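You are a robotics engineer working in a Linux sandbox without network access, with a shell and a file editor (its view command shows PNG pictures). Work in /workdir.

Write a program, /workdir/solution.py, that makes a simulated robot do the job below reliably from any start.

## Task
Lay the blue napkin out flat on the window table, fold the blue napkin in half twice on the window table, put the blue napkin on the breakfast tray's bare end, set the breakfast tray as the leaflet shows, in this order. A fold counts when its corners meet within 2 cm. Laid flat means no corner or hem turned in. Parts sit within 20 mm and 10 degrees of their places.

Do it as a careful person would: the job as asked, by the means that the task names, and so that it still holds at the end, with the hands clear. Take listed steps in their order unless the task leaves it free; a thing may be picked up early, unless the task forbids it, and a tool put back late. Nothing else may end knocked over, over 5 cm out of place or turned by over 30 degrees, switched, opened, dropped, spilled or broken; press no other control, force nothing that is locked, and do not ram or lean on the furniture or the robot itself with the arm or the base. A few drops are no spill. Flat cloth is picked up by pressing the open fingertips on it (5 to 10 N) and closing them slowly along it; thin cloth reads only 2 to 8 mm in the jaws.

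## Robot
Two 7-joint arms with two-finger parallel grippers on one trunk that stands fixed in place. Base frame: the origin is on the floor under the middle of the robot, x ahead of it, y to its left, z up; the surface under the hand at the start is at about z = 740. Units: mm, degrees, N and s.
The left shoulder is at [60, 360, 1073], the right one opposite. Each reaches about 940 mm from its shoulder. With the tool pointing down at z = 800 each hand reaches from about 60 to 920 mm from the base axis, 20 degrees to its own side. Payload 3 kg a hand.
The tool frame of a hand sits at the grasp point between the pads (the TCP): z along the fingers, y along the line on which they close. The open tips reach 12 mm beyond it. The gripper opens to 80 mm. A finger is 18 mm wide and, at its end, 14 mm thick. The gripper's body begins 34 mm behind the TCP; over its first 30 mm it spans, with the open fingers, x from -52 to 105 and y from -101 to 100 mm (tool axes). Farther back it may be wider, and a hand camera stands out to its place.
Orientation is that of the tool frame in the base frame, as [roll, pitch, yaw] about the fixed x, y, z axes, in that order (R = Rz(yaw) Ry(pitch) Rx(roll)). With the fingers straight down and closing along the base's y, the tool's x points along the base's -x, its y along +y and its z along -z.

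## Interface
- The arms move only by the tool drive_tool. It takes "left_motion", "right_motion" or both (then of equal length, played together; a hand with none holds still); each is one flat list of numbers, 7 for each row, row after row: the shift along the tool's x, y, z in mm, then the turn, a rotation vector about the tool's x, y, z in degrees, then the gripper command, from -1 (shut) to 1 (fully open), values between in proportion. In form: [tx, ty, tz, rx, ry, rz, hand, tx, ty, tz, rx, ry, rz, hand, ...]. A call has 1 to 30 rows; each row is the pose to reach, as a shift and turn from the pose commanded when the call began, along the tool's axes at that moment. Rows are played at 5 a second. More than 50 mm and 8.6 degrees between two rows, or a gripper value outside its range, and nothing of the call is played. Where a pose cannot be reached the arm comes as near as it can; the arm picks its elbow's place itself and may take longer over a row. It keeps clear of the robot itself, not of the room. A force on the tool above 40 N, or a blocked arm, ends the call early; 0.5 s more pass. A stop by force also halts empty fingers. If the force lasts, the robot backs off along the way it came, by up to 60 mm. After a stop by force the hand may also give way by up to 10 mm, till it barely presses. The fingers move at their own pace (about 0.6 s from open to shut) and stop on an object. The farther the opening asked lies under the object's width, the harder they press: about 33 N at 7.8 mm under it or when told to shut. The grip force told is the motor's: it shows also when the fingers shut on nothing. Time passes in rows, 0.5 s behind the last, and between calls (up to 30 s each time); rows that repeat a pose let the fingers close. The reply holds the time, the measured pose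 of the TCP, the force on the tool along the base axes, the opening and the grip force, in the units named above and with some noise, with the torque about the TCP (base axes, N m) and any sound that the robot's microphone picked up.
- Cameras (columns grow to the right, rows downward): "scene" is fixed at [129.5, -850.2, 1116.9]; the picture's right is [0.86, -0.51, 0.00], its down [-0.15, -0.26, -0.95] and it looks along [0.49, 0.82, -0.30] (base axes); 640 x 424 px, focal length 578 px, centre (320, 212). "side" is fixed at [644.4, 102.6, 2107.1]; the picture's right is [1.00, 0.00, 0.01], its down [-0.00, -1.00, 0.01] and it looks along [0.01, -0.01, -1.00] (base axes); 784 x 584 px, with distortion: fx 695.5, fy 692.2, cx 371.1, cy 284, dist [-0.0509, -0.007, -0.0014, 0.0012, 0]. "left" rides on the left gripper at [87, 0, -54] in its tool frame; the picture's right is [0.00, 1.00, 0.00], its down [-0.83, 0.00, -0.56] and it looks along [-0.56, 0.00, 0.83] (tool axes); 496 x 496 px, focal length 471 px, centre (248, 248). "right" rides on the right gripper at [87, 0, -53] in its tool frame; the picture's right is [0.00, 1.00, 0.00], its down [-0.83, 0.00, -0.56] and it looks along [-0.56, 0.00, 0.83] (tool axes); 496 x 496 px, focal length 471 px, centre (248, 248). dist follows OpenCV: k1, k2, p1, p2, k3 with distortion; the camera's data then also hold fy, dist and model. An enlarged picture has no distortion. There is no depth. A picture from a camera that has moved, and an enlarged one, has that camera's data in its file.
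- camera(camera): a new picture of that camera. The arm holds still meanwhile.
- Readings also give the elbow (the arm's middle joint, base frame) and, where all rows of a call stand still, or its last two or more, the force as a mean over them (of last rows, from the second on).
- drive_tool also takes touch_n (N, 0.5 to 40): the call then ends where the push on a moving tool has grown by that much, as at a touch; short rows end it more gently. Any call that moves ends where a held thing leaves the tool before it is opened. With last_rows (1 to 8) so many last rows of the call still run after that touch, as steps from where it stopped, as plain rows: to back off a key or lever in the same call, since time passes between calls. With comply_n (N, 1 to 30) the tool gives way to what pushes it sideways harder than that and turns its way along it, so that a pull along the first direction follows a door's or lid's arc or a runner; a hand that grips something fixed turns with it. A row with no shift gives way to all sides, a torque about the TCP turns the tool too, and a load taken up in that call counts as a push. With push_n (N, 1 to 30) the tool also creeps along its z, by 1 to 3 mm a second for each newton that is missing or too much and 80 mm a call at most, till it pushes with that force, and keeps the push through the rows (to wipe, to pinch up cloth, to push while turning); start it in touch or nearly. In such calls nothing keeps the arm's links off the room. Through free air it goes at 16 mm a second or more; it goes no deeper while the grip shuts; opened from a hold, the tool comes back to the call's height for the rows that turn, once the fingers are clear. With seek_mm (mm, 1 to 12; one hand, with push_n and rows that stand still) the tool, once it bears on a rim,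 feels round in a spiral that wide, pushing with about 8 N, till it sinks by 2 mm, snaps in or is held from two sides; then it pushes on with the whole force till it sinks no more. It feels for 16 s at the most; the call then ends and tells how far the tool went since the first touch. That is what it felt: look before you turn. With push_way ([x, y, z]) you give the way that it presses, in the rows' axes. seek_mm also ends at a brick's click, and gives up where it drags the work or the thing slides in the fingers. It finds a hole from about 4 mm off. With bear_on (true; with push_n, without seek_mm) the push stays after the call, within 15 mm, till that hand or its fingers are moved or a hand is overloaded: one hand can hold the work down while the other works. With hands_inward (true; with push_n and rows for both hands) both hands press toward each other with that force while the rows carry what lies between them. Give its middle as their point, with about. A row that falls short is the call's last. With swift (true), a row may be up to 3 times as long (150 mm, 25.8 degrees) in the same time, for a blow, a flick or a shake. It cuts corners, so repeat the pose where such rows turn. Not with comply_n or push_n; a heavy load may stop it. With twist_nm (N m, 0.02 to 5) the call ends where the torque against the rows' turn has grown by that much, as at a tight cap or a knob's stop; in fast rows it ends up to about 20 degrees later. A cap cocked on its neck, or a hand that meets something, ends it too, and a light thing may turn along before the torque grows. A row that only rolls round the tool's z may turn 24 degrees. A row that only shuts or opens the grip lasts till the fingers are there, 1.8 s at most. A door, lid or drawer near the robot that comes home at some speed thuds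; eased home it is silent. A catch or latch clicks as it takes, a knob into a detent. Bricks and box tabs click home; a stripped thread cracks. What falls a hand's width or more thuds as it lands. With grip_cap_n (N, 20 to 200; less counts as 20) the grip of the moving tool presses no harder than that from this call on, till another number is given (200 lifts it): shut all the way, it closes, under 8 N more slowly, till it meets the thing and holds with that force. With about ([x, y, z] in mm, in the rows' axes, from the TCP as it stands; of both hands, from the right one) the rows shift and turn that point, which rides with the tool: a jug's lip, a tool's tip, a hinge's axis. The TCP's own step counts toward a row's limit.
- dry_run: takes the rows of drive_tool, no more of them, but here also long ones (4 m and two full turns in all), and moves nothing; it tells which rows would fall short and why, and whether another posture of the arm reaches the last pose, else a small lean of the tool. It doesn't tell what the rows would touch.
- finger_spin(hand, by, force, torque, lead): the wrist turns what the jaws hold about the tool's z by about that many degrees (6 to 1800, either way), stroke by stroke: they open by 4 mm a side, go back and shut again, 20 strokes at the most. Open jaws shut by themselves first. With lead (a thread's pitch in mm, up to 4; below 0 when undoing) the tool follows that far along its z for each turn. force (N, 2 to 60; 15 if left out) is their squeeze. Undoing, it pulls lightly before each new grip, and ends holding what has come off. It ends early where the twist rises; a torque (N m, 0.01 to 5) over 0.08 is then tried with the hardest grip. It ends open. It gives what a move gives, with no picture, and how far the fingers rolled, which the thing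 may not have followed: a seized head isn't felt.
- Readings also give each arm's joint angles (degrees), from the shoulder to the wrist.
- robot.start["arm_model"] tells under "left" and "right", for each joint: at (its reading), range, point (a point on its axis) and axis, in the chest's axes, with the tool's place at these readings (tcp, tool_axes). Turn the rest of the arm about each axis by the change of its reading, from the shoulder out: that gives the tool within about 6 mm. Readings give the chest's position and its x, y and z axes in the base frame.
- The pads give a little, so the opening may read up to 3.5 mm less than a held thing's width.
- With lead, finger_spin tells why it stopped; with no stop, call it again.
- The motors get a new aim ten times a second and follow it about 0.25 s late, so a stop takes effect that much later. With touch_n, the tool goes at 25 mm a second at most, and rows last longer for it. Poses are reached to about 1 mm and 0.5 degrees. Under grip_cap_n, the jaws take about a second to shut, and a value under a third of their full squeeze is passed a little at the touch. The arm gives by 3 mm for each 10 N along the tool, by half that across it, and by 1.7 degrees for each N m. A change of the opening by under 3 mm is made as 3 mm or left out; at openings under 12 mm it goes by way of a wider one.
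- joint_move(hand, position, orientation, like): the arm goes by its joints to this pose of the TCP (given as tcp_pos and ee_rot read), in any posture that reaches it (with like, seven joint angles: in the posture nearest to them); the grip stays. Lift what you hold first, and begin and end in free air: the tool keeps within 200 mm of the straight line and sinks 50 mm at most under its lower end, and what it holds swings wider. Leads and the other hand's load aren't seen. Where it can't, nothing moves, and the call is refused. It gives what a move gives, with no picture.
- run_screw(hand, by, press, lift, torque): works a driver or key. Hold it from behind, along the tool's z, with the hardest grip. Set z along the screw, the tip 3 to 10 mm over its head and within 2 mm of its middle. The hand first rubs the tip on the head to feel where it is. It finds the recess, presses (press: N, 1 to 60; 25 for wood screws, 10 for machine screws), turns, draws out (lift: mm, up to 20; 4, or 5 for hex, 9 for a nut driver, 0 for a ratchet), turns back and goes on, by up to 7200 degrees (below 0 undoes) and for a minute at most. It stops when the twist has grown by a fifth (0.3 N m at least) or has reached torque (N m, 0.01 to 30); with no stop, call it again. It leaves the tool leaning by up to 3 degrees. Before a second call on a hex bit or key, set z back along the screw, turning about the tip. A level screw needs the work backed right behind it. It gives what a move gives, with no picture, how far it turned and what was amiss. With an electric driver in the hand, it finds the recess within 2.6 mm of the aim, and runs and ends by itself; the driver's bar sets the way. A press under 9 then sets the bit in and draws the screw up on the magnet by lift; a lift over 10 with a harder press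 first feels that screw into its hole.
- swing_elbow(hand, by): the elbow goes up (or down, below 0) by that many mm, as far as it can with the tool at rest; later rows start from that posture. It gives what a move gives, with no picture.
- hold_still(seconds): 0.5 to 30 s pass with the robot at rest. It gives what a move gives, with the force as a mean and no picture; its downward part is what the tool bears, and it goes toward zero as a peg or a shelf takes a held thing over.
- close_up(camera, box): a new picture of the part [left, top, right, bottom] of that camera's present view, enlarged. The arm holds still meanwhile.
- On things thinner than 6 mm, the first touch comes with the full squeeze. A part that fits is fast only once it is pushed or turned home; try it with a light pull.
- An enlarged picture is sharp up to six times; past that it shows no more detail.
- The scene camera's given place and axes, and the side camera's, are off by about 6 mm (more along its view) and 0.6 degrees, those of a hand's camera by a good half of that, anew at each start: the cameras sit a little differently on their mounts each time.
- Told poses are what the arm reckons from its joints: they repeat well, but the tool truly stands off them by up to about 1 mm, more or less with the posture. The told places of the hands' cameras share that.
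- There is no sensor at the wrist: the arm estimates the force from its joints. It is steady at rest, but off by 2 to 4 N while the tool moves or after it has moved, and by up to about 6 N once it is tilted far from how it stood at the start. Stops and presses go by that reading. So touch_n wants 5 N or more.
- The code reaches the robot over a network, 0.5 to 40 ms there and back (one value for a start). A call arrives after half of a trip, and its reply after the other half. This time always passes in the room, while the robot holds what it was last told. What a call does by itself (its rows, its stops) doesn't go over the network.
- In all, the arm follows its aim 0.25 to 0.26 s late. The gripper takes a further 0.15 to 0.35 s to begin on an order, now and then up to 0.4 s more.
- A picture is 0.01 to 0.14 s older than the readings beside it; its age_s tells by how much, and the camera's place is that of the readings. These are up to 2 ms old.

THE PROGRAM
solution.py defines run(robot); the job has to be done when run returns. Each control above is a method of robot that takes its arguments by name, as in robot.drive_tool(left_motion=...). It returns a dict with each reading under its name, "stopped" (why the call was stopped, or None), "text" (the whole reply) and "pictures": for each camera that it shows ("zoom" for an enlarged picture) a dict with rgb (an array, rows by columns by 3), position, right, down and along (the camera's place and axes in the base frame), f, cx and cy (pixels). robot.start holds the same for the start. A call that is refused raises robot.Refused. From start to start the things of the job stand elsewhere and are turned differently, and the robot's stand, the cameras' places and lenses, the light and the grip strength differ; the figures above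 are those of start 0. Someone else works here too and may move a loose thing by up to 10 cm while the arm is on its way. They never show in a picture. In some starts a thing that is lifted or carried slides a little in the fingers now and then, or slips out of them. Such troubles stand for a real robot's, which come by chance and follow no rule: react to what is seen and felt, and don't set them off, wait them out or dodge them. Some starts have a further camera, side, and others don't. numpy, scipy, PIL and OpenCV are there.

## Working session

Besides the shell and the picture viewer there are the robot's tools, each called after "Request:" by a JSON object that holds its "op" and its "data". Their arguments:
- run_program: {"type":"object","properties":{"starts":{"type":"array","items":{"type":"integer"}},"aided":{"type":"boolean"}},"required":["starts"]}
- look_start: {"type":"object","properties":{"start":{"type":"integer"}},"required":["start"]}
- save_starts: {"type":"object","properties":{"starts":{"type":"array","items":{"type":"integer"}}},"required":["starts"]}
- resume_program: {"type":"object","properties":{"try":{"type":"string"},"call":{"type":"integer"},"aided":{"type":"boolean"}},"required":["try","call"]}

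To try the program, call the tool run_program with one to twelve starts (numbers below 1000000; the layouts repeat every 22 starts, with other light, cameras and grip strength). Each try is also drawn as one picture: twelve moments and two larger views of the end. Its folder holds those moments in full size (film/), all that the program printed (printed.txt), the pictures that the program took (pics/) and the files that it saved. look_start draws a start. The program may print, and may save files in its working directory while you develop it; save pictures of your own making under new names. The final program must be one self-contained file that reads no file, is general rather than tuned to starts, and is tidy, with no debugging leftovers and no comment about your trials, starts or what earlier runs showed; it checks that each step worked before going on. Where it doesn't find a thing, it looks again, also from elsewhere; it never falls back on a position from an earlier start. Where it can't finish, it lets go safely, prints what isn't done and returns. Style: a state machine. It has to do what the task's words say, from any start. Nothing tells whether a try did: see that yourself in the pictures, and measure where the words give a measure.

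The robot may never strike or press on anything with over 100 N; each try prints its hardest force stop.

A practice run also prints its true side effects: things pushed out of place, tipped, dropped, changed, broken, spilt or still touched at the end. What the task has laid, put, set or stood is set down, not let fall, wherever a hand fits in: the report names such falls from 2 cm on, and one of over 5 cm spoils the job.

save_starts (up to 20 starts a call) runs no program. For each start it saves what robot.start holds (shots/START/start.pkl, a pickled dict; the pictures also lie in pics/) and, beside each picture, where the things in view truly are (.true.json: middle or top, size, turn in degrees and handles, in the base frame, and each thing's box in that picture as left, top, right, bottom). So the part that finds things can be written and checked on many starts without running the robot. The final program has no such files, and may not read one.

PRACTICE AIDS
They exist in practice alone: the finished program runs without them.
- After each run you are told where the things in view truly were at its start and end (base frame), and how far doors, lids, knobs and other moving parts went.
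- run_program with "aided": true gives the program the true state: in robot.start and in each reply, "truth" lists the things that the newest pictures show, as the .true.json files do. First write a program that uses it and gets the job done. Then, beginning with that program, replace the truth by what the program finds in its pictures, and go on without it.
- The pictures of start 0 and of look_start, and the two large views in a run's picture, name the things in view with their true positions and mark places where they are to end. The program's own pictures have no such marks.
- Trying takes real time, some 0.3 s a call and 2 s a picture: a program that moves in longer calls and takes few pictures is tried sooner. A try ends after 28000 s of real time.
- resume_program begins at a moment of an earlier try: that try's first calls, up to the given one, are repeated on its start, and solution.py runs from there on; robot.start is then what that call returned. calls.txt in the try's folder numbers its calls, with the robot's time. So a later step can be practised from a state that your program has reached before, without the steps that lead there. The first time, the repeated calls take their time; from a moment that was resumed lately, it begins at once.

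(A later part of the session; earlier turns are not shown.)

```bash
cd /workdir && wc -l src/*.py && cat src/e_table.py
```

```text
   231 src/a_base.py
   219 src/b_arms.py
   133 src/c_cloth.py
   200 src/d_parts.py
   445 src/e_table.py
   505 src/f_drape.py
   296 src/h_job.py
  2029 total


# ---------------------------------------------------------------- the workplace

Zone = namedtuple("Zone", "hand pose low high")


class Workplace:
    """What is known of the table: its front edge, the tray with its mats, and the crockery."""

    BOARD, LIPPING = 22.0, 5.0

    def __init__(self, arms):
        self.arms = arms
        self.tray = None
        self.mats = {}
        self.things = {}
        self.mirages = []
        self.edge = self.middle = self.far = None

    def lookout(self, hand):
        """Where a hand waits out of the way, with its side of the table in view."""
        return Pose((490, self.tray.centre[1] - 10, 1100) if hand == "left" else (470, self.middle - 320, 1120))

    def rise(self, *hands):
        """Lifts the hands to where they can swing freely; hands that are caught first draw back."""
        for _ in range(3):
            low = {hand: self.arms.pose(hand) for hand in hands if self.arms.pose(hand).p[2] < TABLE + 220}
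            if not low or not self.arms.move({hand: [pose.placed(at(pose.p, TABLE + 230))] for hand, pose in low.items()}):
                return
            for hand, pose in low.items():
                self.arms.move({hand: [pose.moved(-45 * pose.axes[:, 2])]}, speed=60)

    def untwist(self, *hands):
        """Brings empty hands to their lookouts with the arms in their usual postures."""
        self.rise(*hands)
        for hand in [hand for hand in sorted(hands, reverse=True) if not self.arms.swing(hand, self.lookout(hand))]:
            self.arms.swing(hand, self.lookout(hand).moved(vec(80, 60 * SIDE[hand], -40)))

    def approach(self, goals, opening):
        """Takes empty hands to their goals by a way above everything on the table; one after the
        other where they would be in each other's way."""
        arms = self.arms

        def route(hand):
            here, goal = arms.pose(hand), goals[hand]
            safe = TABLE + 115 if norm((goal.p - here.p)[:2]) > 40 else 0
            return [here.raised(max(0, safe - here.p[2])), goal.raised(max(0, safe - goal.p[2])), goal]

        def astray():
            return [hand for hand in goals if norm(arms.pose(hand).p - goals[hand].p) > 12
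                    or norm(arms.pose(hand).axes - goals[hand].axes) > 0.2 or abs(arms.opening[hand] - opening) > 1]

        self.untwist(*filter(arms.twisted, goals))
        routes = {hand: route(hand) for hand in astray()}
        if len(routes) == 2 and all(map(arms.apart, *map(arms.rows_along(routes, 220, 0).get, HANDS))):
            arms.move(routes, opening=dict.fromkeys(routes, opening))
        for _ in range(2):
            for hand in sorted(astray(), key=lambda hand: SIDE[hand] * (arms.pose(hand).p[1] - goals[hand].p[1])):
                arms.move({hand: route(hand)}, opening={hand: opening})

    def withdraw(self, *hands, **poses):
        self.approach({hand: poses.get(hand) or self.lookout(hand) for hand in hands}, 80)

    def clearance(self, pose, openings, obstacles, load=None):
        """The least distance from a hand at any of the openings, and from what it carries, to the things around."""
        body = pose.carry(HAND_BODY)
        points = np.vstack([body] + [pose.carry(finger(opening, side)) for opening in openings for side in (-1, 1)])
        floor = np.where(body[:, 0] < self.edge - 12, 0, TABLE + np.where(body[:, 1] < self.middle - 165, self.BOARD, 8))
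        room = min((body[:, 2] - floor).min(), self.far + 10 - points[:, 0].max(), self.tray.rim_gap(points))
        if load:
            points = np.vstack([points, load.points()])
        return min([room] + [thing.gap(points) for thing in obstacles])

    def floor(self, xy):
        return Tray.FLOOR if self.tray.covers(xy) else TABLE

    @property
    def lane(self):
        """The middle of the free part of the table between the crockery and the tray."""
        crockery = max([self.middle - 185] + [thing.place[1] + thing.shape.radius for thing in self.others()])
        return min((crockery + self.tray.low[1]) / 2, self.middle + 25)

    def see_tray(self):
        view = self.arms.look("left")
        tray = Tray(view)
        if not (300 < tray.length < 430 and 200 < tray.width < 300):
            raise Setback("the tray is not wholly in sight")
        self.tray = tray
        return view

    def see_edge(self, view, low, high, z):
        """The table's front edge: where, between these corners, the dark grey floor gives way to the
        light brown wood. The top begins behind its lipping."""
        top = TopView(view, low, high, z)
        wood = np.median(top.sample(view.channels.sum(2)), 1)
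        rise = ndimage.gaussian_filter1d(wood, 2, order=1) * ndimage.minimum_filter1d(top.seen.mean(1).round(), 17)
        self.edge = float(top.xy[np.argmax(rise), 0, 0]) + self.LIPPING
        log('edge', self.edge) #D

    def see_table(self):
        view = self.see_tray()
        self.middle, self.far = self.tray.low[1] - 200, self.tray.high[0] + 35
        self.see_edge(view, (380, self.tray.low[1] - 100), (self.tray.low[0] - 8, self.tray.high[1]), TABLE - 30)

    def measure_edge(self):
        """From straight above the edge, the table's front does not show."""
        self.withdraw("left", left=Pose((self.edge + 12, self.middle + 90, TABLE + 170), -90))
        self.see_edge(self.arms.look("left"), (self.edge - 35, self.middle - 30), (self.edge + 20, self.middle + 150), TABLE)

    def bare_end(self):
        return self.tray.point((113, 0))

    def zones(self, attempt=0):
        """The crockery's side, the middle of the table, the tray and the tray's end with the mats,
        each with the pose to see it from; that is another one at each attempt."""
        aside = vec(*((0, 0, 0), (70, -45, -40), (35, 60, -20))[attempt % 3])
        near, far, tray = self.edge, self.far - 20, self.tray
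        mats = np.array([tray.point(local) for local in itertools.product((190, 375), (-125, 125))])
        return [Zone(hand, pose.moved(aside), np.array(low), np.array(high)) for hand, pose, low, high in (
            ("right", self.lookout("right"), (near, self.middle - 530), (far, self.middle - 110)),
            ("left", Pose((near, self.middle + 10, 1120)), (near, self.middle - 190), (far, tray.low[1] + 20)),
            ("left", self.lookout("left"), tray.low - 30, tray.high + 30),
            ("left", self.lookout("left"), mats.min(0), mats.max(0)))]

    def view(self, zone):
        self.withdraw(*HANDS, **{zone.hand: zone.pose})
        return self.arms.look(zone.hand, block(*zip(zone.low, zone.high), (TABLE, TABLE + 60)))

    def see_mats(self, zone):
        """The leaflet puts the bowl on the big mat, the egg cup on the small mat at the tray's end
        and the butter pot on the other."""
        view = self.view(zone)
        big, *smalls = (shape.search(view, zone.low, zone.high, Tray.FLOOR, sink=0.5, tilting=0) for shape in (BIG_MAT, *SMALL_MATS))
        smalls = sorted(sum(smalls, []), key=lambda mat: -mat.score)
        smalls = smalls[:1] + [mat for mat in smalls if norm(mat.place - smalls[0].place) > 45][:1]
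        log('mats', [(I(m.place), round(m.score, 2)) for m in big[:1] + smalls]) #D
        if not big or len(smalls) < 2:
            raise Setback("the mats are not all in sight")
        inner, outer = sorted((self.tray.local(mat.place[:2]) for mat in smalls), key=lambda local: local[0])
        self.mats = {BOWL: self.tray.local(max(big, key=lambda mat: mat.score).place[:2]), CUP: outer, POT: inner}

    def see_crockery(self, zone):
        """Looks for the parts that should be in a zone and for those that are missing. What
        is covered goes where the egg or lid on it has gone."""
        view, choices, seats = self.view(zone), [], {}
        for shape in [shape for shape in LEAFLET if not self.covered(shape)]:
            known, floors = self.things.get(shape), [TABLE + 6]
            if known and not ((zone.low < known.place[:2]) & (known.place[:2] < zone.high)).all():
                continue
            if self.stacked(shape):
                seats[shape] = known.at_height(0)[2]
                floors.append(seats[shape])
            again = known and shape.fit(view, self.things.pop(shape).state, play=3, sink=1, tilting=8)
            if again and norm(again.place - known.place) < 7 and norm(again.tilt - known.tilt) < 8:
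                again = Thing(shape, known.state, again.score)
            fits, least = ([again], again.score + 0.15) if again and again.score > 0.38 else ([], 0)
            if least < 0.65:
                fits += [fit for floor in floors for fit in shape.search(view, zone.low, zone.high, floor) if fit.score > least]
            choices.append(fits)
        found = tell_apart([list(filter(self.credible, fits)) for fits in choices])
        self.things.update(found)
        for shape, seat in seats.items():
            if shape in found and not self.stacked(shape) and found[shape].at_height(0)[2] > seat - 7:
                self.things[PARTNER[shape]] = PARTNER[shape].standing(found[shape].place, self.floor(found[shape].place))
        log('crockery', *[show(t) for t in found.values()]) #D

    def others(self, *shapes):
        return [thing for shape, thing in self.things.items() if shape not in shapes]

    def credible(self, thing):
        """Whether the part can be where it seems to be: short of the far things, and in nothing else's place."""
        rivals = self.others(thing.shape, PARTNER.get(thing.shape)) + [seen for seen in self.mirages if seen.shape is thing.shape]
        return thing.place[0] < self.far - 20 and all(norm(thing.place - rival.place) > 24 for rival in rivals)

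    def doubt(self, shape):
        """Forgets where a part seemed to be, and for a while does not believe that place again."""
        self.mirages.append(self.things.pop(shape))

    def stacked(self, shape):
        """Whether the part and its partner are one on the other."""
        pair = [self.things.get(part) for part in (shape, PARTNER.get(shape))]
        return all(pair) and norm((pair[0].place - pair[1].place)[:2]) < 18

    def covered(self, shape):
        return shape not in SEAT_HEIGHTS and self.stacked(shape)

    def goal(self, shape):
        """The part as the leaflet wants it."""
        if shape in SEAT_HEIGHTS:
            return shape.standing(self.things[PARTNER[shape]].place, Tray.FLOOR + SEAT_HEIGHTS[shape])
        return shape.standing(self.tray.point(self.mats[shape]), Tray.FLOOR)

    def is_set(self, shape):
        if shape not in self.things or not self.mats or (shape in SEAT_HEIGHTS and not self.is_set(PARTNER[shape])):
            return False
        thing = self.things[shape]
        error = thing.place - self.goal(shape).place
        return norm(error[:2]) < {EGG: 16, LID: 9}.get(shape, 12) and abs(error[2]) < 7 and norm(thing.tilt) < 8

    def rests(self, thing):
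        """Free places in the middle of the table, where both hands reach. A part that lies on its side
        may be put there lying, with its top toward the left shoulder."""
        middle = np.clip(self.middle, -60, 70)
        spots = [spot for spot in (vec(self.edge + x, middle + y) for y in (0, 70, -50) for x in (135, 75, 205))
                 if spot[1] < self.tray.low[1] - 75 and all(norm(spot - other.place[:2]) > 115 for other in self.others(thing.shape))]
        goals = [thing.shape.standing(spot, TABLE) for spot in spots[:2]]
        if thing.is_lying():
            for spot in spots[:1]:
                turn = self.arms.bearing("left", spot) + 180 - azimuth(thing.tilt)
                goals.append(thing.shape.lying(spot, TABLE, azimuth(thing.tilt) + 30 * round(turn / 30)))
        return goals


# ---------------------------------------------------------------- handling the crockery

Grip = namedtuple("Grip", "height radius wall opening width force")
GRIPS = {
    BOWL: Grip(height=52, radius=49.4, wall=9, opening=36, width=5.5, force=200),
    CUP: Grip(height=40, radius=0, wall=0, opening=68, width=48, force=200),
    EGG: Grip(height=31, radius=0, wall=0, opening=62, width=41, force=20),
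    POT: Grip(height=35, radius=0, wall=0, opening=70, width=50, force=200),
    LID: Grip(height=29, radius=0, wall=0, opening=38, width=17, force=200),
}


class Hold:
    """A thing and the pose of the hand that has it."""

    def __init__(self, pose, thing):
        self.pose, self.thing = pose, thing

    def thing_at(self, pose):
        turn = pose.axes @ self.pose.axes.T
        return Thing(self.thing.shape, (*(pose.p + turn @ (self.thing.place - self.pose.p)), *slope(turn @ self.thing.up)))

    def pose_for(self, goal, yaw_change):
        """The pose that makes the thing stand like `goal`."""
        turn = goal.axes @ spin(yaw_change) @ self.thing.axes.T
        return Pose.from_axes(goal.place + turn @ (self.pose.p - self.thing.place), turn @ self.pose.axes,
                              self.pose.yaw + yaw_change)


class Handler:
    """Picks up, carries and sets down crockery with one hand."""

    HOVER = 55.0
    WORST = 35.0

    def __init__(self, hand, workplace):
        self.hand, self.place, self.arms = hand, workplace, workplace.arms
        self.hold = None
        self.failures = []

    def move(self, *route, **options):
        return self.arms.move({self.hand: route}, **options)

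    def awkwardness(self, pose, thing):
        """Infinite for a pose out of reach or without room; large where the hand comes near to something."""
        arms, hand, opening = self.arms, self.hand, GRIPS[thing.shape].opening
        if not (arms.reachable(hand, pose) and arms.reachable(hand, pose.raised(self.HOVER))):
            return np.inf
        obstacles = [other for other in self.place.others(thing.shape) if norm((other.place - thing.place)[:2]) > 18]
        tips = pose.carry(block((-9, 9), (-opening / 2 - 14, opening / 2 + 14), (12,)))
        room = min(self.place.clearance(pose, [opening], obstacles), thing.gap(pose.carry(HAND_BODY)) + 8,
                   tips[:, 2].min() - thing.points()[:, 2].min() + 8)
        roll = SIDE[hand] * (arms.bearing(hand, pose.p) - pose.yaw)
        if room < 1 or abs(roll - 45) > 157 - 0.8 * norm(pose.lean):
            return np.inf
        return max(0, 14 - room) ** 2 / 14 + 0.1 * norm(pose.lean) + 0.01 * abs(roll - 20)

    def grasps(self, thing):
        grip, bearing = GRIPS[thing.shape], self.arms.bearing(self.hand, thing.place)
        step, most = (180, 90) if thing.is_lying() else (15, 28 + norm(thing.tilt))
        yaws = azimuth(thing.tilt) + np.arange(-540, 541, step)
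        slants = np.arange(6.5, most, 6.5)
        height = grip.height + (8 if thing.shape is EGG and self.place.stacked(EGG) else 0)
        for yaw, slant, side in itertools.product(yaws[np.abs(yaws - bearing + 45 * SIDE[self.hand]) < 150],
                                                  (0, *slants, *-slants), (-1, 1) if grip.radius else (0,)):
            radial = heading(yaw + 90) * side
            local = Pose(at(radial * grip.radius, height - thing.shape.level), yaw, heading(yaw) * slant - radial * grip.wall)
            pose = Pose.from_axes(thing.place + thing.axes @ local.p, thing.axes @ local.axes, yaw)
            if norm(pose.lean) < 60:
                yield pose

    def setting(self, hold, goal, yaw_changes=range(-210, 211, 30)):
        """The cost of the best pose in which to set the held thing down like `goal`, and that pose."""
        poses = [(hold.pose_for(goal, change), change) for change in yaw_changes]
        return min(((self.awkwardness(pose, goal) + 0.01 * abs(change), pose) for pose, change in poses), key=lambda choice: choice[0])

    def plan(self, thing, goals, limit=WORST, near=None):
        """The first of the goals that the thing can be taken to, with the grasp that serves best for
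        both ends of the way; or None."""
        def cost(pose):
            doubt = sum(norm(pose.axes - failed.axes) < 0.5 and norm(pose.p - failed.p) < 30 for failed in self.failures)
            return self.awkwardness(pose, thing) + 5 * doubt + (2.5 * norm(pose.axes - near.axes) if near else 0)

        choices = sorted(((cost(pose), pose) for pose in self.grasps(thing)), key=lambda choice: choice[0])
        for goal in goals:
            best, least = None, limit
            for first, pose in choices:
                if first < least:
                    total = first + self.setting(Hold(pose, thing), goal)[0]
                    if total < least:
                        best, least = pose, total
            if best:
                log('plan', self.hand, I([*best.p, best.yaw, *best.lean]), round(least, 1), 'to', I(goal.state)) #D
                return goal, best
        return None

    def see(self, view, thing, **limits):
        """The thing in a close picture, at its expected place or moved."""
        shape = thing.shape
        fits = [shape.fit(view, thing.state, play=5, **limits)]
        if fits[0].score < 0.55:
            floor = np.clip(thing.points()[:, 2].min(), TABLE + 6, None)
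            fits += shape.search(view, thing.place[:2] - 110, thing.place[:2] + 110, floor, **limits)
        best = max(filter(self.place.credible, fits), key=lambda fit: fit.score, default=None)
        log('see', show(best)) #D
        if best is None or best.score < 0.38:
            self.place.doubt(shape)
            raise Setback(f"the {shape.name} is not where it was")
        self.place.things[shape] = best
        return best

    @staticmethod
    def way_up(pose):
        """The steepest direction in which the fingers can leave without moving sideways."""
        return unit(vec(0, 0, 1) - pose.axes[2, 1] * pose.axes[:, 1])

    def aim(self, thing, goals, plan):
        """Hovers over the grasp and looks, till what it sees agrees with the plan."""
        for _ in range(4):
            aimed = plan[1]
            self.place.approach({self.hand: aimed.moved(self.way_up(aimed) * self.HOVER)}, 80)
            thing = self.see(self.arms.look(self.hand), thing, sink=10)
            plan = self.plan(thing, goals(thing), self.WORST + 5, aimed)
            if plan is None:
                raise Setback(f"there is no room to grasp the {thing.shape.name}")
            if norm(aimed.p - plan[1].p) < 14 and norm(aimed.axes - plan[1].axes) < 0.35:
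                return thing, *plan
        raise Setback(f"the {thing.shape.name} is not seen the same way twice")

    def pick(self, thing, grasp):
        arms, hand, shape, grip = self.arms, self.hand, thing.shape, GRIPS[thing.shape]
        self.failures.append(grasp)
        self.move(grasp.moved(self.way_up(grasp) * 42), opening={hand: grip.opening}, dwell=1, grip_cap_n=grip.force)
        self.move(grasp, ease=0, touch_n=9)
        short = norm(arms.pose(hand).p - grasp.p)
        if short > (17 if thing.is_lying() else 6):
            self.move(arms.pose(hand).moved(self.way_up(grasp) * self.HOVER))
            raise Setback(f"the fingers met something at the {shape.name}")
        log('short', round(short)) if short > 3 else 0 #D
        arms.grip([hand], [grip.width + 6, 0, 0])
        log('grasped', shape.name, arms.width(hand), show(thing)) #D
        del self.place.things[shape]
        lateral = arms.pose(hand).axes[:, 1]
        shift = 0 if grip.radius else lateral * ((arms.pose(hand).p - thing.at_height(grip.height)) @ lateral)
        self.hold = Hold(arms.pose(hand), Thing(shape, (*(thing.place + shift), *thing.tilt)))
        self.check("was missed")
        self.failures.pop()

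    def check(self, mishap="has slipped out"):
        shape = self.hold.thing.shape
        if not max(0.6, GRIPS[shape].width - 7) < self.arms.width(self.hand) < GRIPS[shape].width + 3.5:
            self.let_go()
            raise Setback(f"the {shape.name} {mishap}")

    def let_go(self):
        arms, grip, self.hold = self.arms, GRIPS[self.hold.thing.shape], None
        wide = max(grip.width, arms.width(self.hand))
        arms.grip([self.hand], [wide + 4, wide + 4, max(grip.opening, wide + 8)])
        here = arms.pose(self.hand)
        self.move(here.moved(self.way_up(here) * self.HOVER), speed=120, grip_cap_n=200)

    def steer(self, *route, **options):
        """Moves the held thing and makes sure that it has come along."""
        stop = self.move(*route, **options)
        if stop and "left the tool" in stop:
            self.let_go()
            raise Setback("the part has slipped out")
        self.check()
        log('steer short', I(self.arms.pose(self.hand).p - route[-1].p), I(self.arms.now[self.hand + '_joint angles'])) if norm(self.arms.pose(self.hand).p - route[-1].p) > 4 else 0 #D
        if stop or norm(self.arms.pose(self.hand).p - route[-1].p) > 15:
            raise Setback(stop or "the hand has not got through")

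    def carry(self, end, rise):
        """Brings the thing to `rise` mm over where it is to be set down, as low as the things between allow."""
        hold, start = self.hold, self.arms.pose(self.hand)
        for level in TABLE + np.arange(36, 150, 10):
            lifted, over = (pose.raised(max(least, level - hold.thing_at(pose).points()[:, 2].min()))
                            for pose, least in ((start, 16), (end, rise)))
            way = [lifted.toward(over, t) for t in np.linspace(0.08, 0.92, 20)]
            if min(self.place.clearance(pose, [self.arms.width(self.hand)], self.place.others(), hold.thing_at(pose)) for pose in way) > 10:
                break
        log('carry level', level) #D
        self.steer(lifted, over, speed=130, ease=2)

    def see_seat(self, shape):
        """Looks past the held egg or lid at what it is to sit on, unless the hand hides that."""
        view, support = self.arms.look(self.hand), self.place.things[PARTNER[shape]]
        view.hide(self.hold.thing_at(self.arms.pose(self.hand)).points())
        log('seat visible', round(lookup(view.free, view.pixels(support.points()[None])).mean(), 2)) #D
        if lookup(view.free, view.pixels(support.points()[None])).mean() > 0.6:
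            self.see(view, support.shape.standing(support.place, Tray.FLOOR), sink=1.5, tilting=0)
        if not self.place.is_set(support.shape):
            raise Setback(f"the {support.shape.name} has left its mat")

    def put(self, goal):
        """Sets the held thing down by touch; a seat is looked at first, and again if the thing stops high."""
        arms, hand, shape = self.arms, self.hand, goal.shape
        seated = shape in SEAT_HEIGHTS and self.place.tray.covers(goal.place)
        end = self.setting(self.hold, goal)[1]
        self.carry(end, 46 if seated else 20)
        for attempt in range(3 if seated else 1):
            if seated:
                self.steer(end.raised(46), speed=100)
                self.see_seat(shape)
                end = end.moved(self.place.goal(shape).place - self.hold.thing_at(end).place)
            self.steer(*([end.raised(26)] if seated else []), end.raised(12), speed=80)
            self.move(end.raised(-2.5), speed=10, ease=0, touch_n=6)
            log('down', shape.name, round(arms.pose(hand).p[2] - end.p[2], 1)) #D
            if arms.pose(hand).p[2] - end.p[2] < (3.5 if shape is LID else 9):
                break
        self.place.things[shape] = Thing(shape, (*self.hold.thing_at(end).place, *goal.tilt))
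        self.let_go()
        log('put', show(self.place.things[shape])) #D

    def put_aside(self):
        """Frees the hand of whatever it still holds."""
        if self.hold:
            self.check()
            rests = self.place.rests(self.hold.thing)
            self.put(min(rests, key=lambda goal: self.setting(self.hold, goal)[0]))

    def transfer(self, shape, goals, limit=WORST):
        """Takes the part to the first that it can of `goals(thing)`; tells whether there was any."""
        thing = self.place.things[shape]
        plan = self.plan(thing, goals(thing), limit)
        if plan:
            self.place.withdraw(OTHER[self.hand])
            thing, goal, grasp = self.aim(thing, goals, plan)
            self.pick(thing, grasp)
            self.put(goal)
        return bool(plan)
```

```bash
cd /workdir && cat src/d_parts.py src/h_job.py
```

```text
# ---------------------------------------------------------------- seeing the crockery

class Shape:
    """A round thing. `profile` is its outside as (radius, height) from foot to top, `arcs` its
    sharp edges as (radius, height, degrees in sight, weight), `sides` the heights between which its
    outline shows and `paints` its colours as (radius, height, colour)."""

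    def __init__(self, name, profile, arcs, sides, paints, topples=False):
        self.name, self.paints, self.topples = name, paints, topples
        self.profile = np.array(profile, float)
        self.radius, self.height = self.profile.max(0)
        self.level = max(h for r, h in profile if r == self.radius)
        self.arcs = np.array([(r, h, np.radians(a)) for r, h, span, count in arcs
                              for a in np.linspace(-span / 2, span / 2, count, endpoint=False)]).reshape(-1, 3)
        self.sides = []
        for (r0, h0), (r1, h1) in zip(profile, profile[1:]):
            if sides[0] <= h0 and h1 <= sides[1]:
                count = int(np.hypot(r1 - r0, h1 - h0) / 4.5) + 1
                self.sides += [(r0 + (r1 - r0) * t, h0 + (h1 - h0) * t, *unit(vec(h1 - h0, r0 - r1)), sign)
                               for t in (np.arange(count) + 0.5) / count for sign in (-1, 1)]
        self.sides = np.array(self.sides).reshape(-1, 5)

    def standing(self, xy, floor):
        return Thing(self, (xy[0], xy[1], floor + self.level, 0, 0))

    def lying(self, xy, floor, toward):
        return Thing(self, (xy[0], xy[1], floor + self.radius, *(90 * heading(toward))))

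    def match(self, view, states, blur):
        """Scores states (the middle of the widest level and the tilt vector, one a row) against a picture."""
        tilt = np.radians(np.hypot(states[:, 3], states[:, 4]))[:, None]
        up = np.c_[units(states[:, 3:]) * np.sin(tilt), np.cos(tilt)][:, None]
        foot = states[:, None, :3] - up * self.level
        camera = view.origin - foot
        above = (camera * up).sum(-1)
        front = units(camera - up * above[..., None])
        away, side = (camera * front).sum(-1), np.cross(up, front)

        def outward(angle):
            return front * np.cos(angle)[..., None] + side * np.sin(angle)[..., None]

        def point(r, h, angle):
            return foot + outward(angle) * np.reshape(r, (-1, 1)) + up * np.reshape(h, (-1, 1))

        r, h, angle = self.arcs.T
        on_arcs = point(r, h, angle)
        arc_normals = np.cross(on_arcs - view.origin, outward(angle + np.pi / 2))
        r, h, out, rise, sign = self.sides.T
        cosine = (out * r + rise * (h - above)) / (out * away)
        angle = sign * np.arccos(np.clip(cosine, -1, 1))
        side_normals = (outward(angle) * out[:, None] + up * rise[:, None]) * (np.abs(cosine) < 1)[..., None]
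        edges = view.edge_match(np.hstack([on_arcs, point(r, h, angle)]), np.hstack([arc_normals, side_normals]), blur)
        around = np.linspace(0, 2 * np.pi, 10, endpoint=False)
        colours = np.mean([view.colour_match(point(r, h, around), colour) for r, h, colour in self.paints], 0)
        return edges * (0.1 + 0.9 * ramp(colours, 0.1, 0.7))

    def fit(self, view, start, play=4.0, sink=7.0, tilting=14.0, earlier=()):
        """The thing near the state `start`: about `play` mm aside, `sink` mm higher or lower. It keeps the
        tilt of that state unless another fits clearly better. Any `earlier` pictures have to agree."""
        start, views = np.array(start, float), (view, *earlier)
        scale, ray = view.scale(start[:3]), unit(start[:3] - view.origin)
        aside, lying = unit(np.cross(ray, view.axes[1])), norm(start[3:]) > 60
        usual, leeway = (94, 5) if lying else (norm(start[3:]), 2.5 * tilting)
        steps = np.zeros((5, 5))
        steps[:3, :3] = aside * play, np.cross(ray, aside) * play, ray * sink * 0.7
        steps[3:, 3:] = (8 * unit(across(start[3:])), 3 * unit(start[3:])) if lying else np.eye(2) * tilting

        def settle(state, steps, count):
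            for blur, share in ((round(1.0 * scale, 1), 1.0), (round(0.5 * scale, 1), 0.6), (0.6, 0.2)):
                def score(states):
                    astray = (np.maximum(0, np.abs(states[:, 2] - start[2]) - sink)
                              + np.maximum(0, np.abs(np.hypot(*states[:, 3:].T) - usual) - leeway))
                    return np.mean([self.match(seen, states, max(blur, 0.9 * bool(earlier))) for seen in views], 0) - 0.03 * astray

                narrowed = steps * np.where(np.arange(len(steps)) < 2, share ** 2, share)[:, None]
                state, best = climb(score, state, narrowed, count=count)
            return Thing(self, state, best, views)

        if lying:
            flipped = (*Thing(self, start).at_height(self.height - self.level), *-start[3:])
            return max((settle(np.array(state), steps, 150) for state in (start, flipped)), key=lambda thing: thing.score)
        found = plain = settle(start, steps[:3], 80)
        if tilting and len(self.arcs) and plain.score < 0.62:
            for state in (plain.state, start):
                tilted = settle(state, steps, 200)
                if tilted.score > max(found.score, plain.score + 0.05):
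                    found = tilted
        return found

    def search(self, view, low, high, floor, **limits):
        """The likeliest fits among what stands, or else lies, on about the level `floor` in the given area."""
        grid = np.mgrid[low[0]:high[0]:4.0, low[1]:high[1]:4.0].reshape(2, -1).T
        tint, found = cv2.blur(view.colours[self.paints[-1][2]], (9, 9)), []
        postures = [[self.standing((0, 0), floor)], [self.lying((0, 0), floor, toward) for toward in range(0, 360, 30)]]
        for models in postures[:1 + self.topples]:
            places = np.pad(grid, ((0, 0), (0, 3)))
            places = places[lookup(tint, view.pixels(places[None, :, :3] + models[0].place))[0] > 0.3]
            if len(places) == 0 or any(thing.score > 0.55 for thing in found):
                break
            blur = round(2 * view.scale(places.mean(0)[:3] + models[0].place))
            scores = np.concatenate([self.match(view, places + model.state, blur) for model in models])
            states = np.vstack([places + model.state for model in models])[np.argsort(-scores)]
            for _ in range(3):
                if len(states):
                    found.append(self.fit(view, states[0], **limits))
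                    states = states[np.hypot(*(states[:, :2] - states[0, :2]).T) > 30]
        return [thing for thing in found if thing.score > 0.35]


class Thing:
    """A shape at a place, and the pictures that show it there."""

    def __init__(self, shape, state, score=1.0, views=()):
        self.shape, self.state, self.score, self.views = shape, np.array(state, float), score, views
        self.place, self.tilt = self.state[:3], self.state[3:]
        self.axes = Pose.swing(-self.tilt)
        self.up = self.axes[:, 2]

    def is_lying(self):
        return norm(self.tilt) > 60

    def at_height(self, h):
        return self.place + self.up * (h - self.shape.level)

    def points(self):
        local = np.vstack([ring((0, 0), r, h - self.shape.level) for r, h in self.shape.profile])
        return self.place + local @ self.axes.T

    def gap(self, points):
        """The distance from the nearest of the points to the cylinder around the thing."""
        local = (points - self.at_height(self.shape.height / 2)) @ self.axes
        wide, high = np.hypot(local[:, 0], local[:, 1]) - self.shape.radius, np.abs(local[:, 2]) - self.shape.height / 2
        return float((np.hypot(np.maximum(wide, 0), np.maximum(high, 0)) + np.minimum(np.maximum(wide, high), 0)).min())


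EGG_PROFILE = [(21 * np.cos(a), 23 + (31 if a > 0 else 23) * np.sin(a)) for a in np.radians(np.arange(-90, 91, 6))]
BOWL = Shape("bowl", [(28, 0), (28, 8), (42, 19), (47.5, 31), (52.5, 61)],
             [(52.5, 61, 360, 48), (49.2, 61, 360, 48)], (31, 61), [(51.3, 61, "blue"), (35, 61, "white")])
CUP = Shape("egg cup", [(21, 0), (21, 3), (11, 8), (11, 14), (21, 26), (24, 42)],
            [(24, 42, 360, 30), (21, 42, 360, 36), (21, 1.5, 150, 14)], (26, 42), [(22.5, 42, "white"), (13, 42, "white")], True)
EGG = Shape("egg", EGG_PROFILE, [], (5, 52), [(16, 23, "brown"), (8, 30, "brown")], True)
POT = Shape("butter pot", [(25, 0), (25, 40)],
            [(24.8, 39.5, 360, 28), (20.3, 40, 360, 42), (25, 0, 150, 10)], (0, 40), [(12, 40, "yellow"), (22.7, 40, "yellow")], True)
LID = Shape("lid", [(19, 0), (19, 6), (26, 6), (26, 9), (6.5, 15), (8.5, 18), (8.5, 27), (5, 30)],
            [(26.2, 9, 360, 42), (8.5, 27, 360, 20), (5, 30, 360, 12)], (18, 27), [(21, 10, "yellow"), (13, 13, "yellow")])
BIG_MAT, *SMALL_MATS = (Shape("mat", [(r, 0), (r, 1)], [(r, 0.5, 360, 48)], (0, 0),
                              [(r + 6, 0, "red"), (r - 6, 0, "cork")]) for r in (40, 28, 26))
LEAFLET = (BOWL, CUP, EGG, POT, LID)
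PARTNER = {CUP: EGG, EGG: CUP, POT: LID, LID: POT}
SEAT_HEIGHTS = {EGG: 19.0, LID: 34.0}


def tell_apart(choices):
    """One fit or none from each list, so that no two share a place and the sum of scores is highest."""
    def worth(things):
        crowded = any(norm(a.place[:2] - b.place[:2]) < 0.6 * (a.shape.radius + b.shape.radius)
                      for a, b in itertools.combinations(things, 2))
        return -1 if crowded else sum(thing.score for thing in things)

    picks = ([thing for thing in pick if thing] for pick in itertools.product(*(fits + [None] for fits in choices)))
    return {thing.shape: thing for thing in max(picks, key=worth)}


class Tray:
    """The tray's rim as a rectangle; `along` runs from its bare end to the mats, and places
    on it are given from the middle of the rim at the bare end."""

    FLOOR, RIM = TABLE + 7, TABLE + 20

    def __init__(self, view):
        top = TopView(view, (450, -100), (1050, 850), self.RIM, cell=2.0)
        red = (cv2.blur(top.sample(view.colours["red"]), (3, 3)) > 0.5) & top.seen
        dim = top.sample(view.channels[..., 0])
        lit = cv2.morphologyEx((dim > np.percentile(dim[top.seen], 90) - 0.45).astype(np.uint8), cv2.MORPH_CLOSE, disc(2))
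        mask = largest_patch(cv2.morphologyEx((red & (lit == 0)).astype(np.uint8), cv2.MORPH_OPEN, disc(1)))
        if mask.sum() < 4000:
            raise Setback("the tray is not in sight")
        corners = cv2.boxPoints(cv2.minAreaRect(top.xy[mask].astype(np.float32))).astype(float)
        short, long = sorted((corners[1] - corners[0], corners[2] - corners[1]), key=norm)
        self.centre, self.length, self.width = corners.mean(0), norm(long), norm(short)
        self.along = unit(long) * np.sign(long[0])
        self.low, self.high = corners.min(0), corners.max(0)

    def point(self, local):
        return self.centre + self.along * (local[0] - self.length / 2) + across(self.along) * local[1]

    def local(self, xy):
        return vec((xy - self.centre) @ self.along + self.length / 2, (xy - self.centre) @ across(self.along))

    def covers(self, xy):
        along, aside = self.local(xy[:2])
        return bool(0 < along < self.length and abs(aside) < self.width / 2)

    def rim_gap(self, points):
        """The distance from the nearest of the points to the rim."""
        local = (points[:, :2] - self.centre) @ np.array([self.along, across(self.along)]).T
        outside = (np.abs(local) - (self.length / 2, self.width / 2)).max(1)
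        return float(np.hypot(np.maximum(0, np.abs(outside + 6) - 6), np.maximum(0, points[:, 2] - self.RIM)).min())


# ---------------------------------------------------------------- the job

class Job:
    """A state machine: each state is a method that acts, checks the result and gives the next state.
    After a setback it goes on with `self.recovery`."""

    MOST_VISITS = 120

    def __init__(self, robot):
        self.arms = Arms(robot)
        self.place = Workplace(self.arms)
        self.draper = Draper(self.place)
        self.left, self.right = (Handler(hand, self.place) for hand in HANDS)
        self.troubles = (Setback, robot.Refused)
        self.visits, self.recent = Counter(), Counter()
        self.recovery = self.survey
        self.outline = self.sheet = self.tip = self.part = None
        self.turned = self.napkin_set = False
        self.folds = self.best_area = self.searches = 0

    def run(self, state):
        while state:
            name = state.__name__
            self.visits[name] += 1
            self.recent[name] += 1
            if self.visits[name] > self.MOST_VISITS:
                return self.give_up()
            if dev_stop(self, name): return #D
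            try:
                state = state()
            except self.troubles as trouble:
                log('SETBACK', trouble, hands()) #D
                print(f"{name}: {trouble}")
                state = self.recovery

    def may(self, state, most):
        """Whether the state has been tried fewer than `most` times since the napkin was last lifted."""
        return self.recent[state.__name__] < most

    def give_up(self):
        for release in (self.left.put_aside, self.right.put_aside, self.draper.put_down, self.finish):
            try:
                release()
            except self.troubles as trouble:
                print(f"give_up: {trouble}")
        steps = [("lay the napkin out flat", self.folds > 0), ("fold the napkin twice", self.folds == 2),
                 ("put the napkin on the tray", self.napkin_set)]
        steps += [(f"set the {shape.name} in its place", self.place.is_set(shape)) for shape in LEAFLET]
        print("Not done:", "; ".join(step for step, done in steps if not done) or "the last check")

    def finish(self):
        if self.place.edge and not any(map(self.draper.holds, HANDS)):
            self.place.withdraw(*HANDS)

    def survey(self):
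        arms, place = self.arms, self.place
        aside = (0, 120, -120)[(self.visits["survey"] - 1) % 3]
        arms.move({hand: [Pose((450, 330 * SIDE[hand] + aside, 1150))] for hand in HANDS})
        for hand in HANDS:
            arms.calibrate(hand)
        place.see_table()
        place.withdraw(*HANDS)
        for hand in HANDS:
            arms.calibrate(hand)
        place.see_table()
        place.measure_edge()
        for attempt in range(3):
            if len(place.things) < len(LEAFLET):
                place.see_crockery(place.zones(attempt)[0])
        log('survey edge', place.edge, 'mid', round(place.middle), 'lane', round(place.lane)) #D
        self.recovery = self.release_napkin
        return self.inspect_napkin

    # ------------------------------------------------------------ napkin

    def inspect_napkin(self):
        self.outline = self.draper.overview()
        return self.judge_napkin

    def inspect_tray(self):
        self.outline = self.draper.tray_view()
        return self.judge_napkin

    def judge_napkin(self):
        sheet = self.sheet = Sheet(self.outline)
        log('TRAY' if self.place.tray.covers(sheet.centre) else f'LOOK {self.folds}', sheet_text(sheet), cloth()) #D
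        on_tray = self.place.tray.covers(sheet.centre)
        hanging = self.outline.points[:, 0].min() < self.place.edge and not on_tray
        if self.folds == 2 and sheet.is_square():
            state = self.settle_napkin if on_tray else self.move_napkin if self.turned else self.turn_square
        elif self.folds == 1 and sheet.is_strip():
            state = self.fold_again if sheet.size[0] > sheet.size[1] else self.turn_strip
        else:
            state = self.pull_in if self.folds and hanging else None
        if state and self.may(state, 3):
            return state
        self.folds = 0
        if hanging and self.may(self.slide_napkin, 2):
            return self.slide_napkin
        if sheet.is_flat() and self.may(self.fold_once, 1):
            return self.fold_once
        if sheet.size.min() < CLOTH - 15:
            return self.take_hem
        near, far = sheet.cuts[[0, 3]].max(), sheet.cuts[[1, 2]].max()
        if far > 13 and far > near:
            self.tip = sheet.corners[3 if sheet.cuts[1] > sheet.cuts[2] else 0]
            return self.take_corner
        return self.smooth_corner if 9.5 <= near < 60 and self.may(self.smooth_corner, 2) else self.take_hem

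    def slide_napkin(self):
        far = [hem for hem in self.outline.hems() if hem.inward[0] < -0.8 and hem.length > 225]
        if not far:
            return self.take_hem
        self.draper.slide(far[0])
        return self.inspect_napkin

    def pull_in(self):
        self.draper.pull_in(self.sheet)
        return self.inspect_napkin

    def smooth_corner(self):
        self.draper.smooth(self.sheet, max((0, 3), key=lambda index: self.sheet.cuts[index]))
        return self.inspect_napkin

    def take_hem(self):
        """Lifting the napkin by a hem frees what is turned in on the opposite side. That is done
        as long as the napkin grows by it."""
        area = len(self.outline.points)
        hems = [hem for hem in self.outline.hems() if hem.length > (200 if area > 0.55 * CLOTH ** 2 else 290)
                and abs(hem.inward[0]) > 0.7 and min(hem.left[0], hem.right[0]) > self.place.edge]
        log('hems', [(round(h.length), round(azimuth(h.inward))) for h in hems], 'stalls', self.best_area) #D
        if area > 1.02 * self.best_area:
            self.best_area = area
            for hem in sorted(hems, key=lambda hem: -hem.length + 12 * hem.inward[0]):
                if self.draper.take_hem(self.outline, hem):
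                    return self.lay_toward if hem.inward[0] > 0 else self.lay_away
        return self.take_corner

    def take_corner(self):
        """Takes the tip that is known to be a corner, or else the likeliest tips in turn."""
        spots = self.outline.tips() + [Spot(self.outline.points.mean(0) + vec(0, 30), vec(0, -1))]
        if self.tip is None:
            first = (self.visits["take_corner"] - 1) % min(3, len(spots))
            spots = spots[first:] + spots[:first]
        else:
            spots.sort(key=lambda spot: norm(spot.point - self.tip) > 45)
        if not self.draper.pinch_rim("left", spots):
            raise Setback("the pinch has missed the napkin")
        return self.draw_out

    def draw_out(self):
        """A napkin that hangs from a corner is long, and the opposite corner trails."""
        self.recent.clear()
        self.best_area = 0
        self.draper.draw_out()
        self.outline = self.draper.watch()
        self.tip, length = self.draper.trailing_tip(self.outline)
        spots = self.draper.side_spots(self.outline, self.tip) #D
        log('drawn span', round(length), 'wedge', round(self.outline.wedge(self.tip, 100)[0]), 'side', round(norm(spots[0].point - self.tip)) if spots else 0, hands(), cloth()) #D
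        return self.take_side if length > CLOTH + 20 else self.release_napkin

    def take_side(self):
        spot = self.draper.pinch_rim("right", self.draper.side_spots(self.outline, self.tip), turn=45)
        if spot is None:
            self.outline = self.draper.watch()
            return self.take_side if self.may(self.take_side, 3) else self.release_napkin
        log('side', round(norm(spot.point - self.tip)), I(spot.point)) #D
        self.tip = None
        self.draper.open_up()
        return self.take_neighbour

    def take_neighbour(self):
        if self.draper.pinch_rim("right", self.draper.neighbour_spots(self.draper.watch()), turn=50):
            return self.lay_toward
        return self.take_neighbour if self.may(self.take_neighbour, 3) else self.release_napkin

    def lay_toward(self):
        self.recent.clear()
        self.draper.lay_toward()
        return self.inspect_napkin

    def lay_away(self):
        self.recent.clear()
        self.draper.lay_away()
        return self.inspect_napkin

    def release_napkin(self):
        self.draper.put_down()
        return self.inspect_napkin

    def fold_once(self):
        self.draper.fold(self.sheet)
        self.folds, self.best_area, self.tip = 1, 0, None
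        return self.inspect_napkin

    def turn_strip(self):
        self.draper.crease(self.sheet, HANDS)
        self.draper.turn(self.sheet)
        return self.inspect_napkin

    def fold_again(self):
        self.draper.fold(self.sheet)
        self.folds, self.turned = 2, False
        return self.inspect_napkin

    def turn_square(self):
        self.draper.crease(self.sheet, ["left"])
        self.draper.turn_round(self.sheet)
        self.turned = True
        return self.inspect_napkin

    def move_napkin(self):
        self.place.withdraw(*HANDS)
        self.place.see_tray()
        self.draper.shift(self.sheet, self.place.bare_end())
        return self.inspect_tray

    def settle_napkin(self):
        """Slides the napkin to the middle of the bare end, square with the tray."""
        self.place.see_tray()
        goal, angle = self.place.bare_end(), azimuth(self.place.tray.along) - azimuth(self.sheet.along)
        self.napkin_set = norm(self.sheet.centre - goal) < (12 if self.napkin_set else 8) and abs(angle) < 6
        if self.napkin_set:
            self.recovery = self.release_part
            return self.finish if all(map(self.place.is_set, LEAFLET)) else self.inspect_setting
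        self.draper.shove(self.sheet, {"left": vec(0, 0)}, goal, angle)
        return self.inspect_tray if self.recovery == self.release_napkin else self.inspect_setting

    # ------------------------------------------------------------ crockery

    def inspect_setting(self):
        place = self.place
        place.withdraw(*HANDS)
        place.see_tray()
        if place.mats:
            place.see_crockery(place.zones()[3])
        else:
            place.see_mats(place.zones(self.visits["inspect_setting"] - 1)[3])
        return self.choose_part

    def choose_part(self):
        due = [shape for shape in LEAFLET if not self.place.is_set(shape)]
        if not due:
            return self.review
        if due[0] not in self.place.things or (len(self.place.things) < len(LEAFLET) and self.searches < 2):
            return self.find_parts
        self.searches, self.part = 0, due[0]
        return self.uncover_part if self.place.covered(self.part) else self.set_part

    def find_parts(self):
        if self.searches % 2:
            self.place.mirages.clear()
        for zone in self.place.zones(self.searches)[:3]:
            if len(self.place.things) < len(LEAFLET):
                self.place.see_crockery(zone)
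        self.searches += 1
        return self.choose_part if self.searches < 7 else self.give_up

    def set_part(self):
        """The left hand sets the part in its place. What it cannot get at is first put in the middle of the table."""
        place, shape = self.place, self.part
        ways = [(self.left, True, Handler.WORST), (self.left, False, Handler.WORST), (self.right, False, Handler.WORST)]
        if place.things[shape].place[1] < place.middle - 110:
            place.see_crockery(place.zones()[0])
            ways = [(self.left, True, 8), ways[2], ways[0], ways[1]]
        if shape not in place.things:
            return self.find_parts
        for handler, final, limit in ways:
            if handler.transfer(shape, (lambda _: [place.goal(shape)]) if final else place.rests, limit):
                return self.inspect_setting if final else self.choose_part
        place.doubt(shape)
        raise Setback(f"neither hand can take the {shape.name}")

    def uncover_part(self):
        if not self.left.transfer(PARTNER[self.part], self.place.rests):
            raise Setback(f"the {self.part.name} cannot be freed")
        return self.inspect_setting

    def release_part(self):
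        self.left.put_aside()
        self.right.put_aside()
        return self.inspect_setting

    def review(self):
        """The napkin has to be in its place still."""
        self.sheet = Sheet(self.draper.tray_view())
        log('REVIEW', sheet_text(self.sheet), cloth()) #D
        self.napkin_set = self.napkin_set and self.sheet.size.min() > CLOTH / 2 - 20
        return self.settle_napkin if self.sheet.size.min() > CLOTH / 2 - 20 else self.give_up


def run(robot):
    job = Job(robot)
    job.run(job.survey)
```

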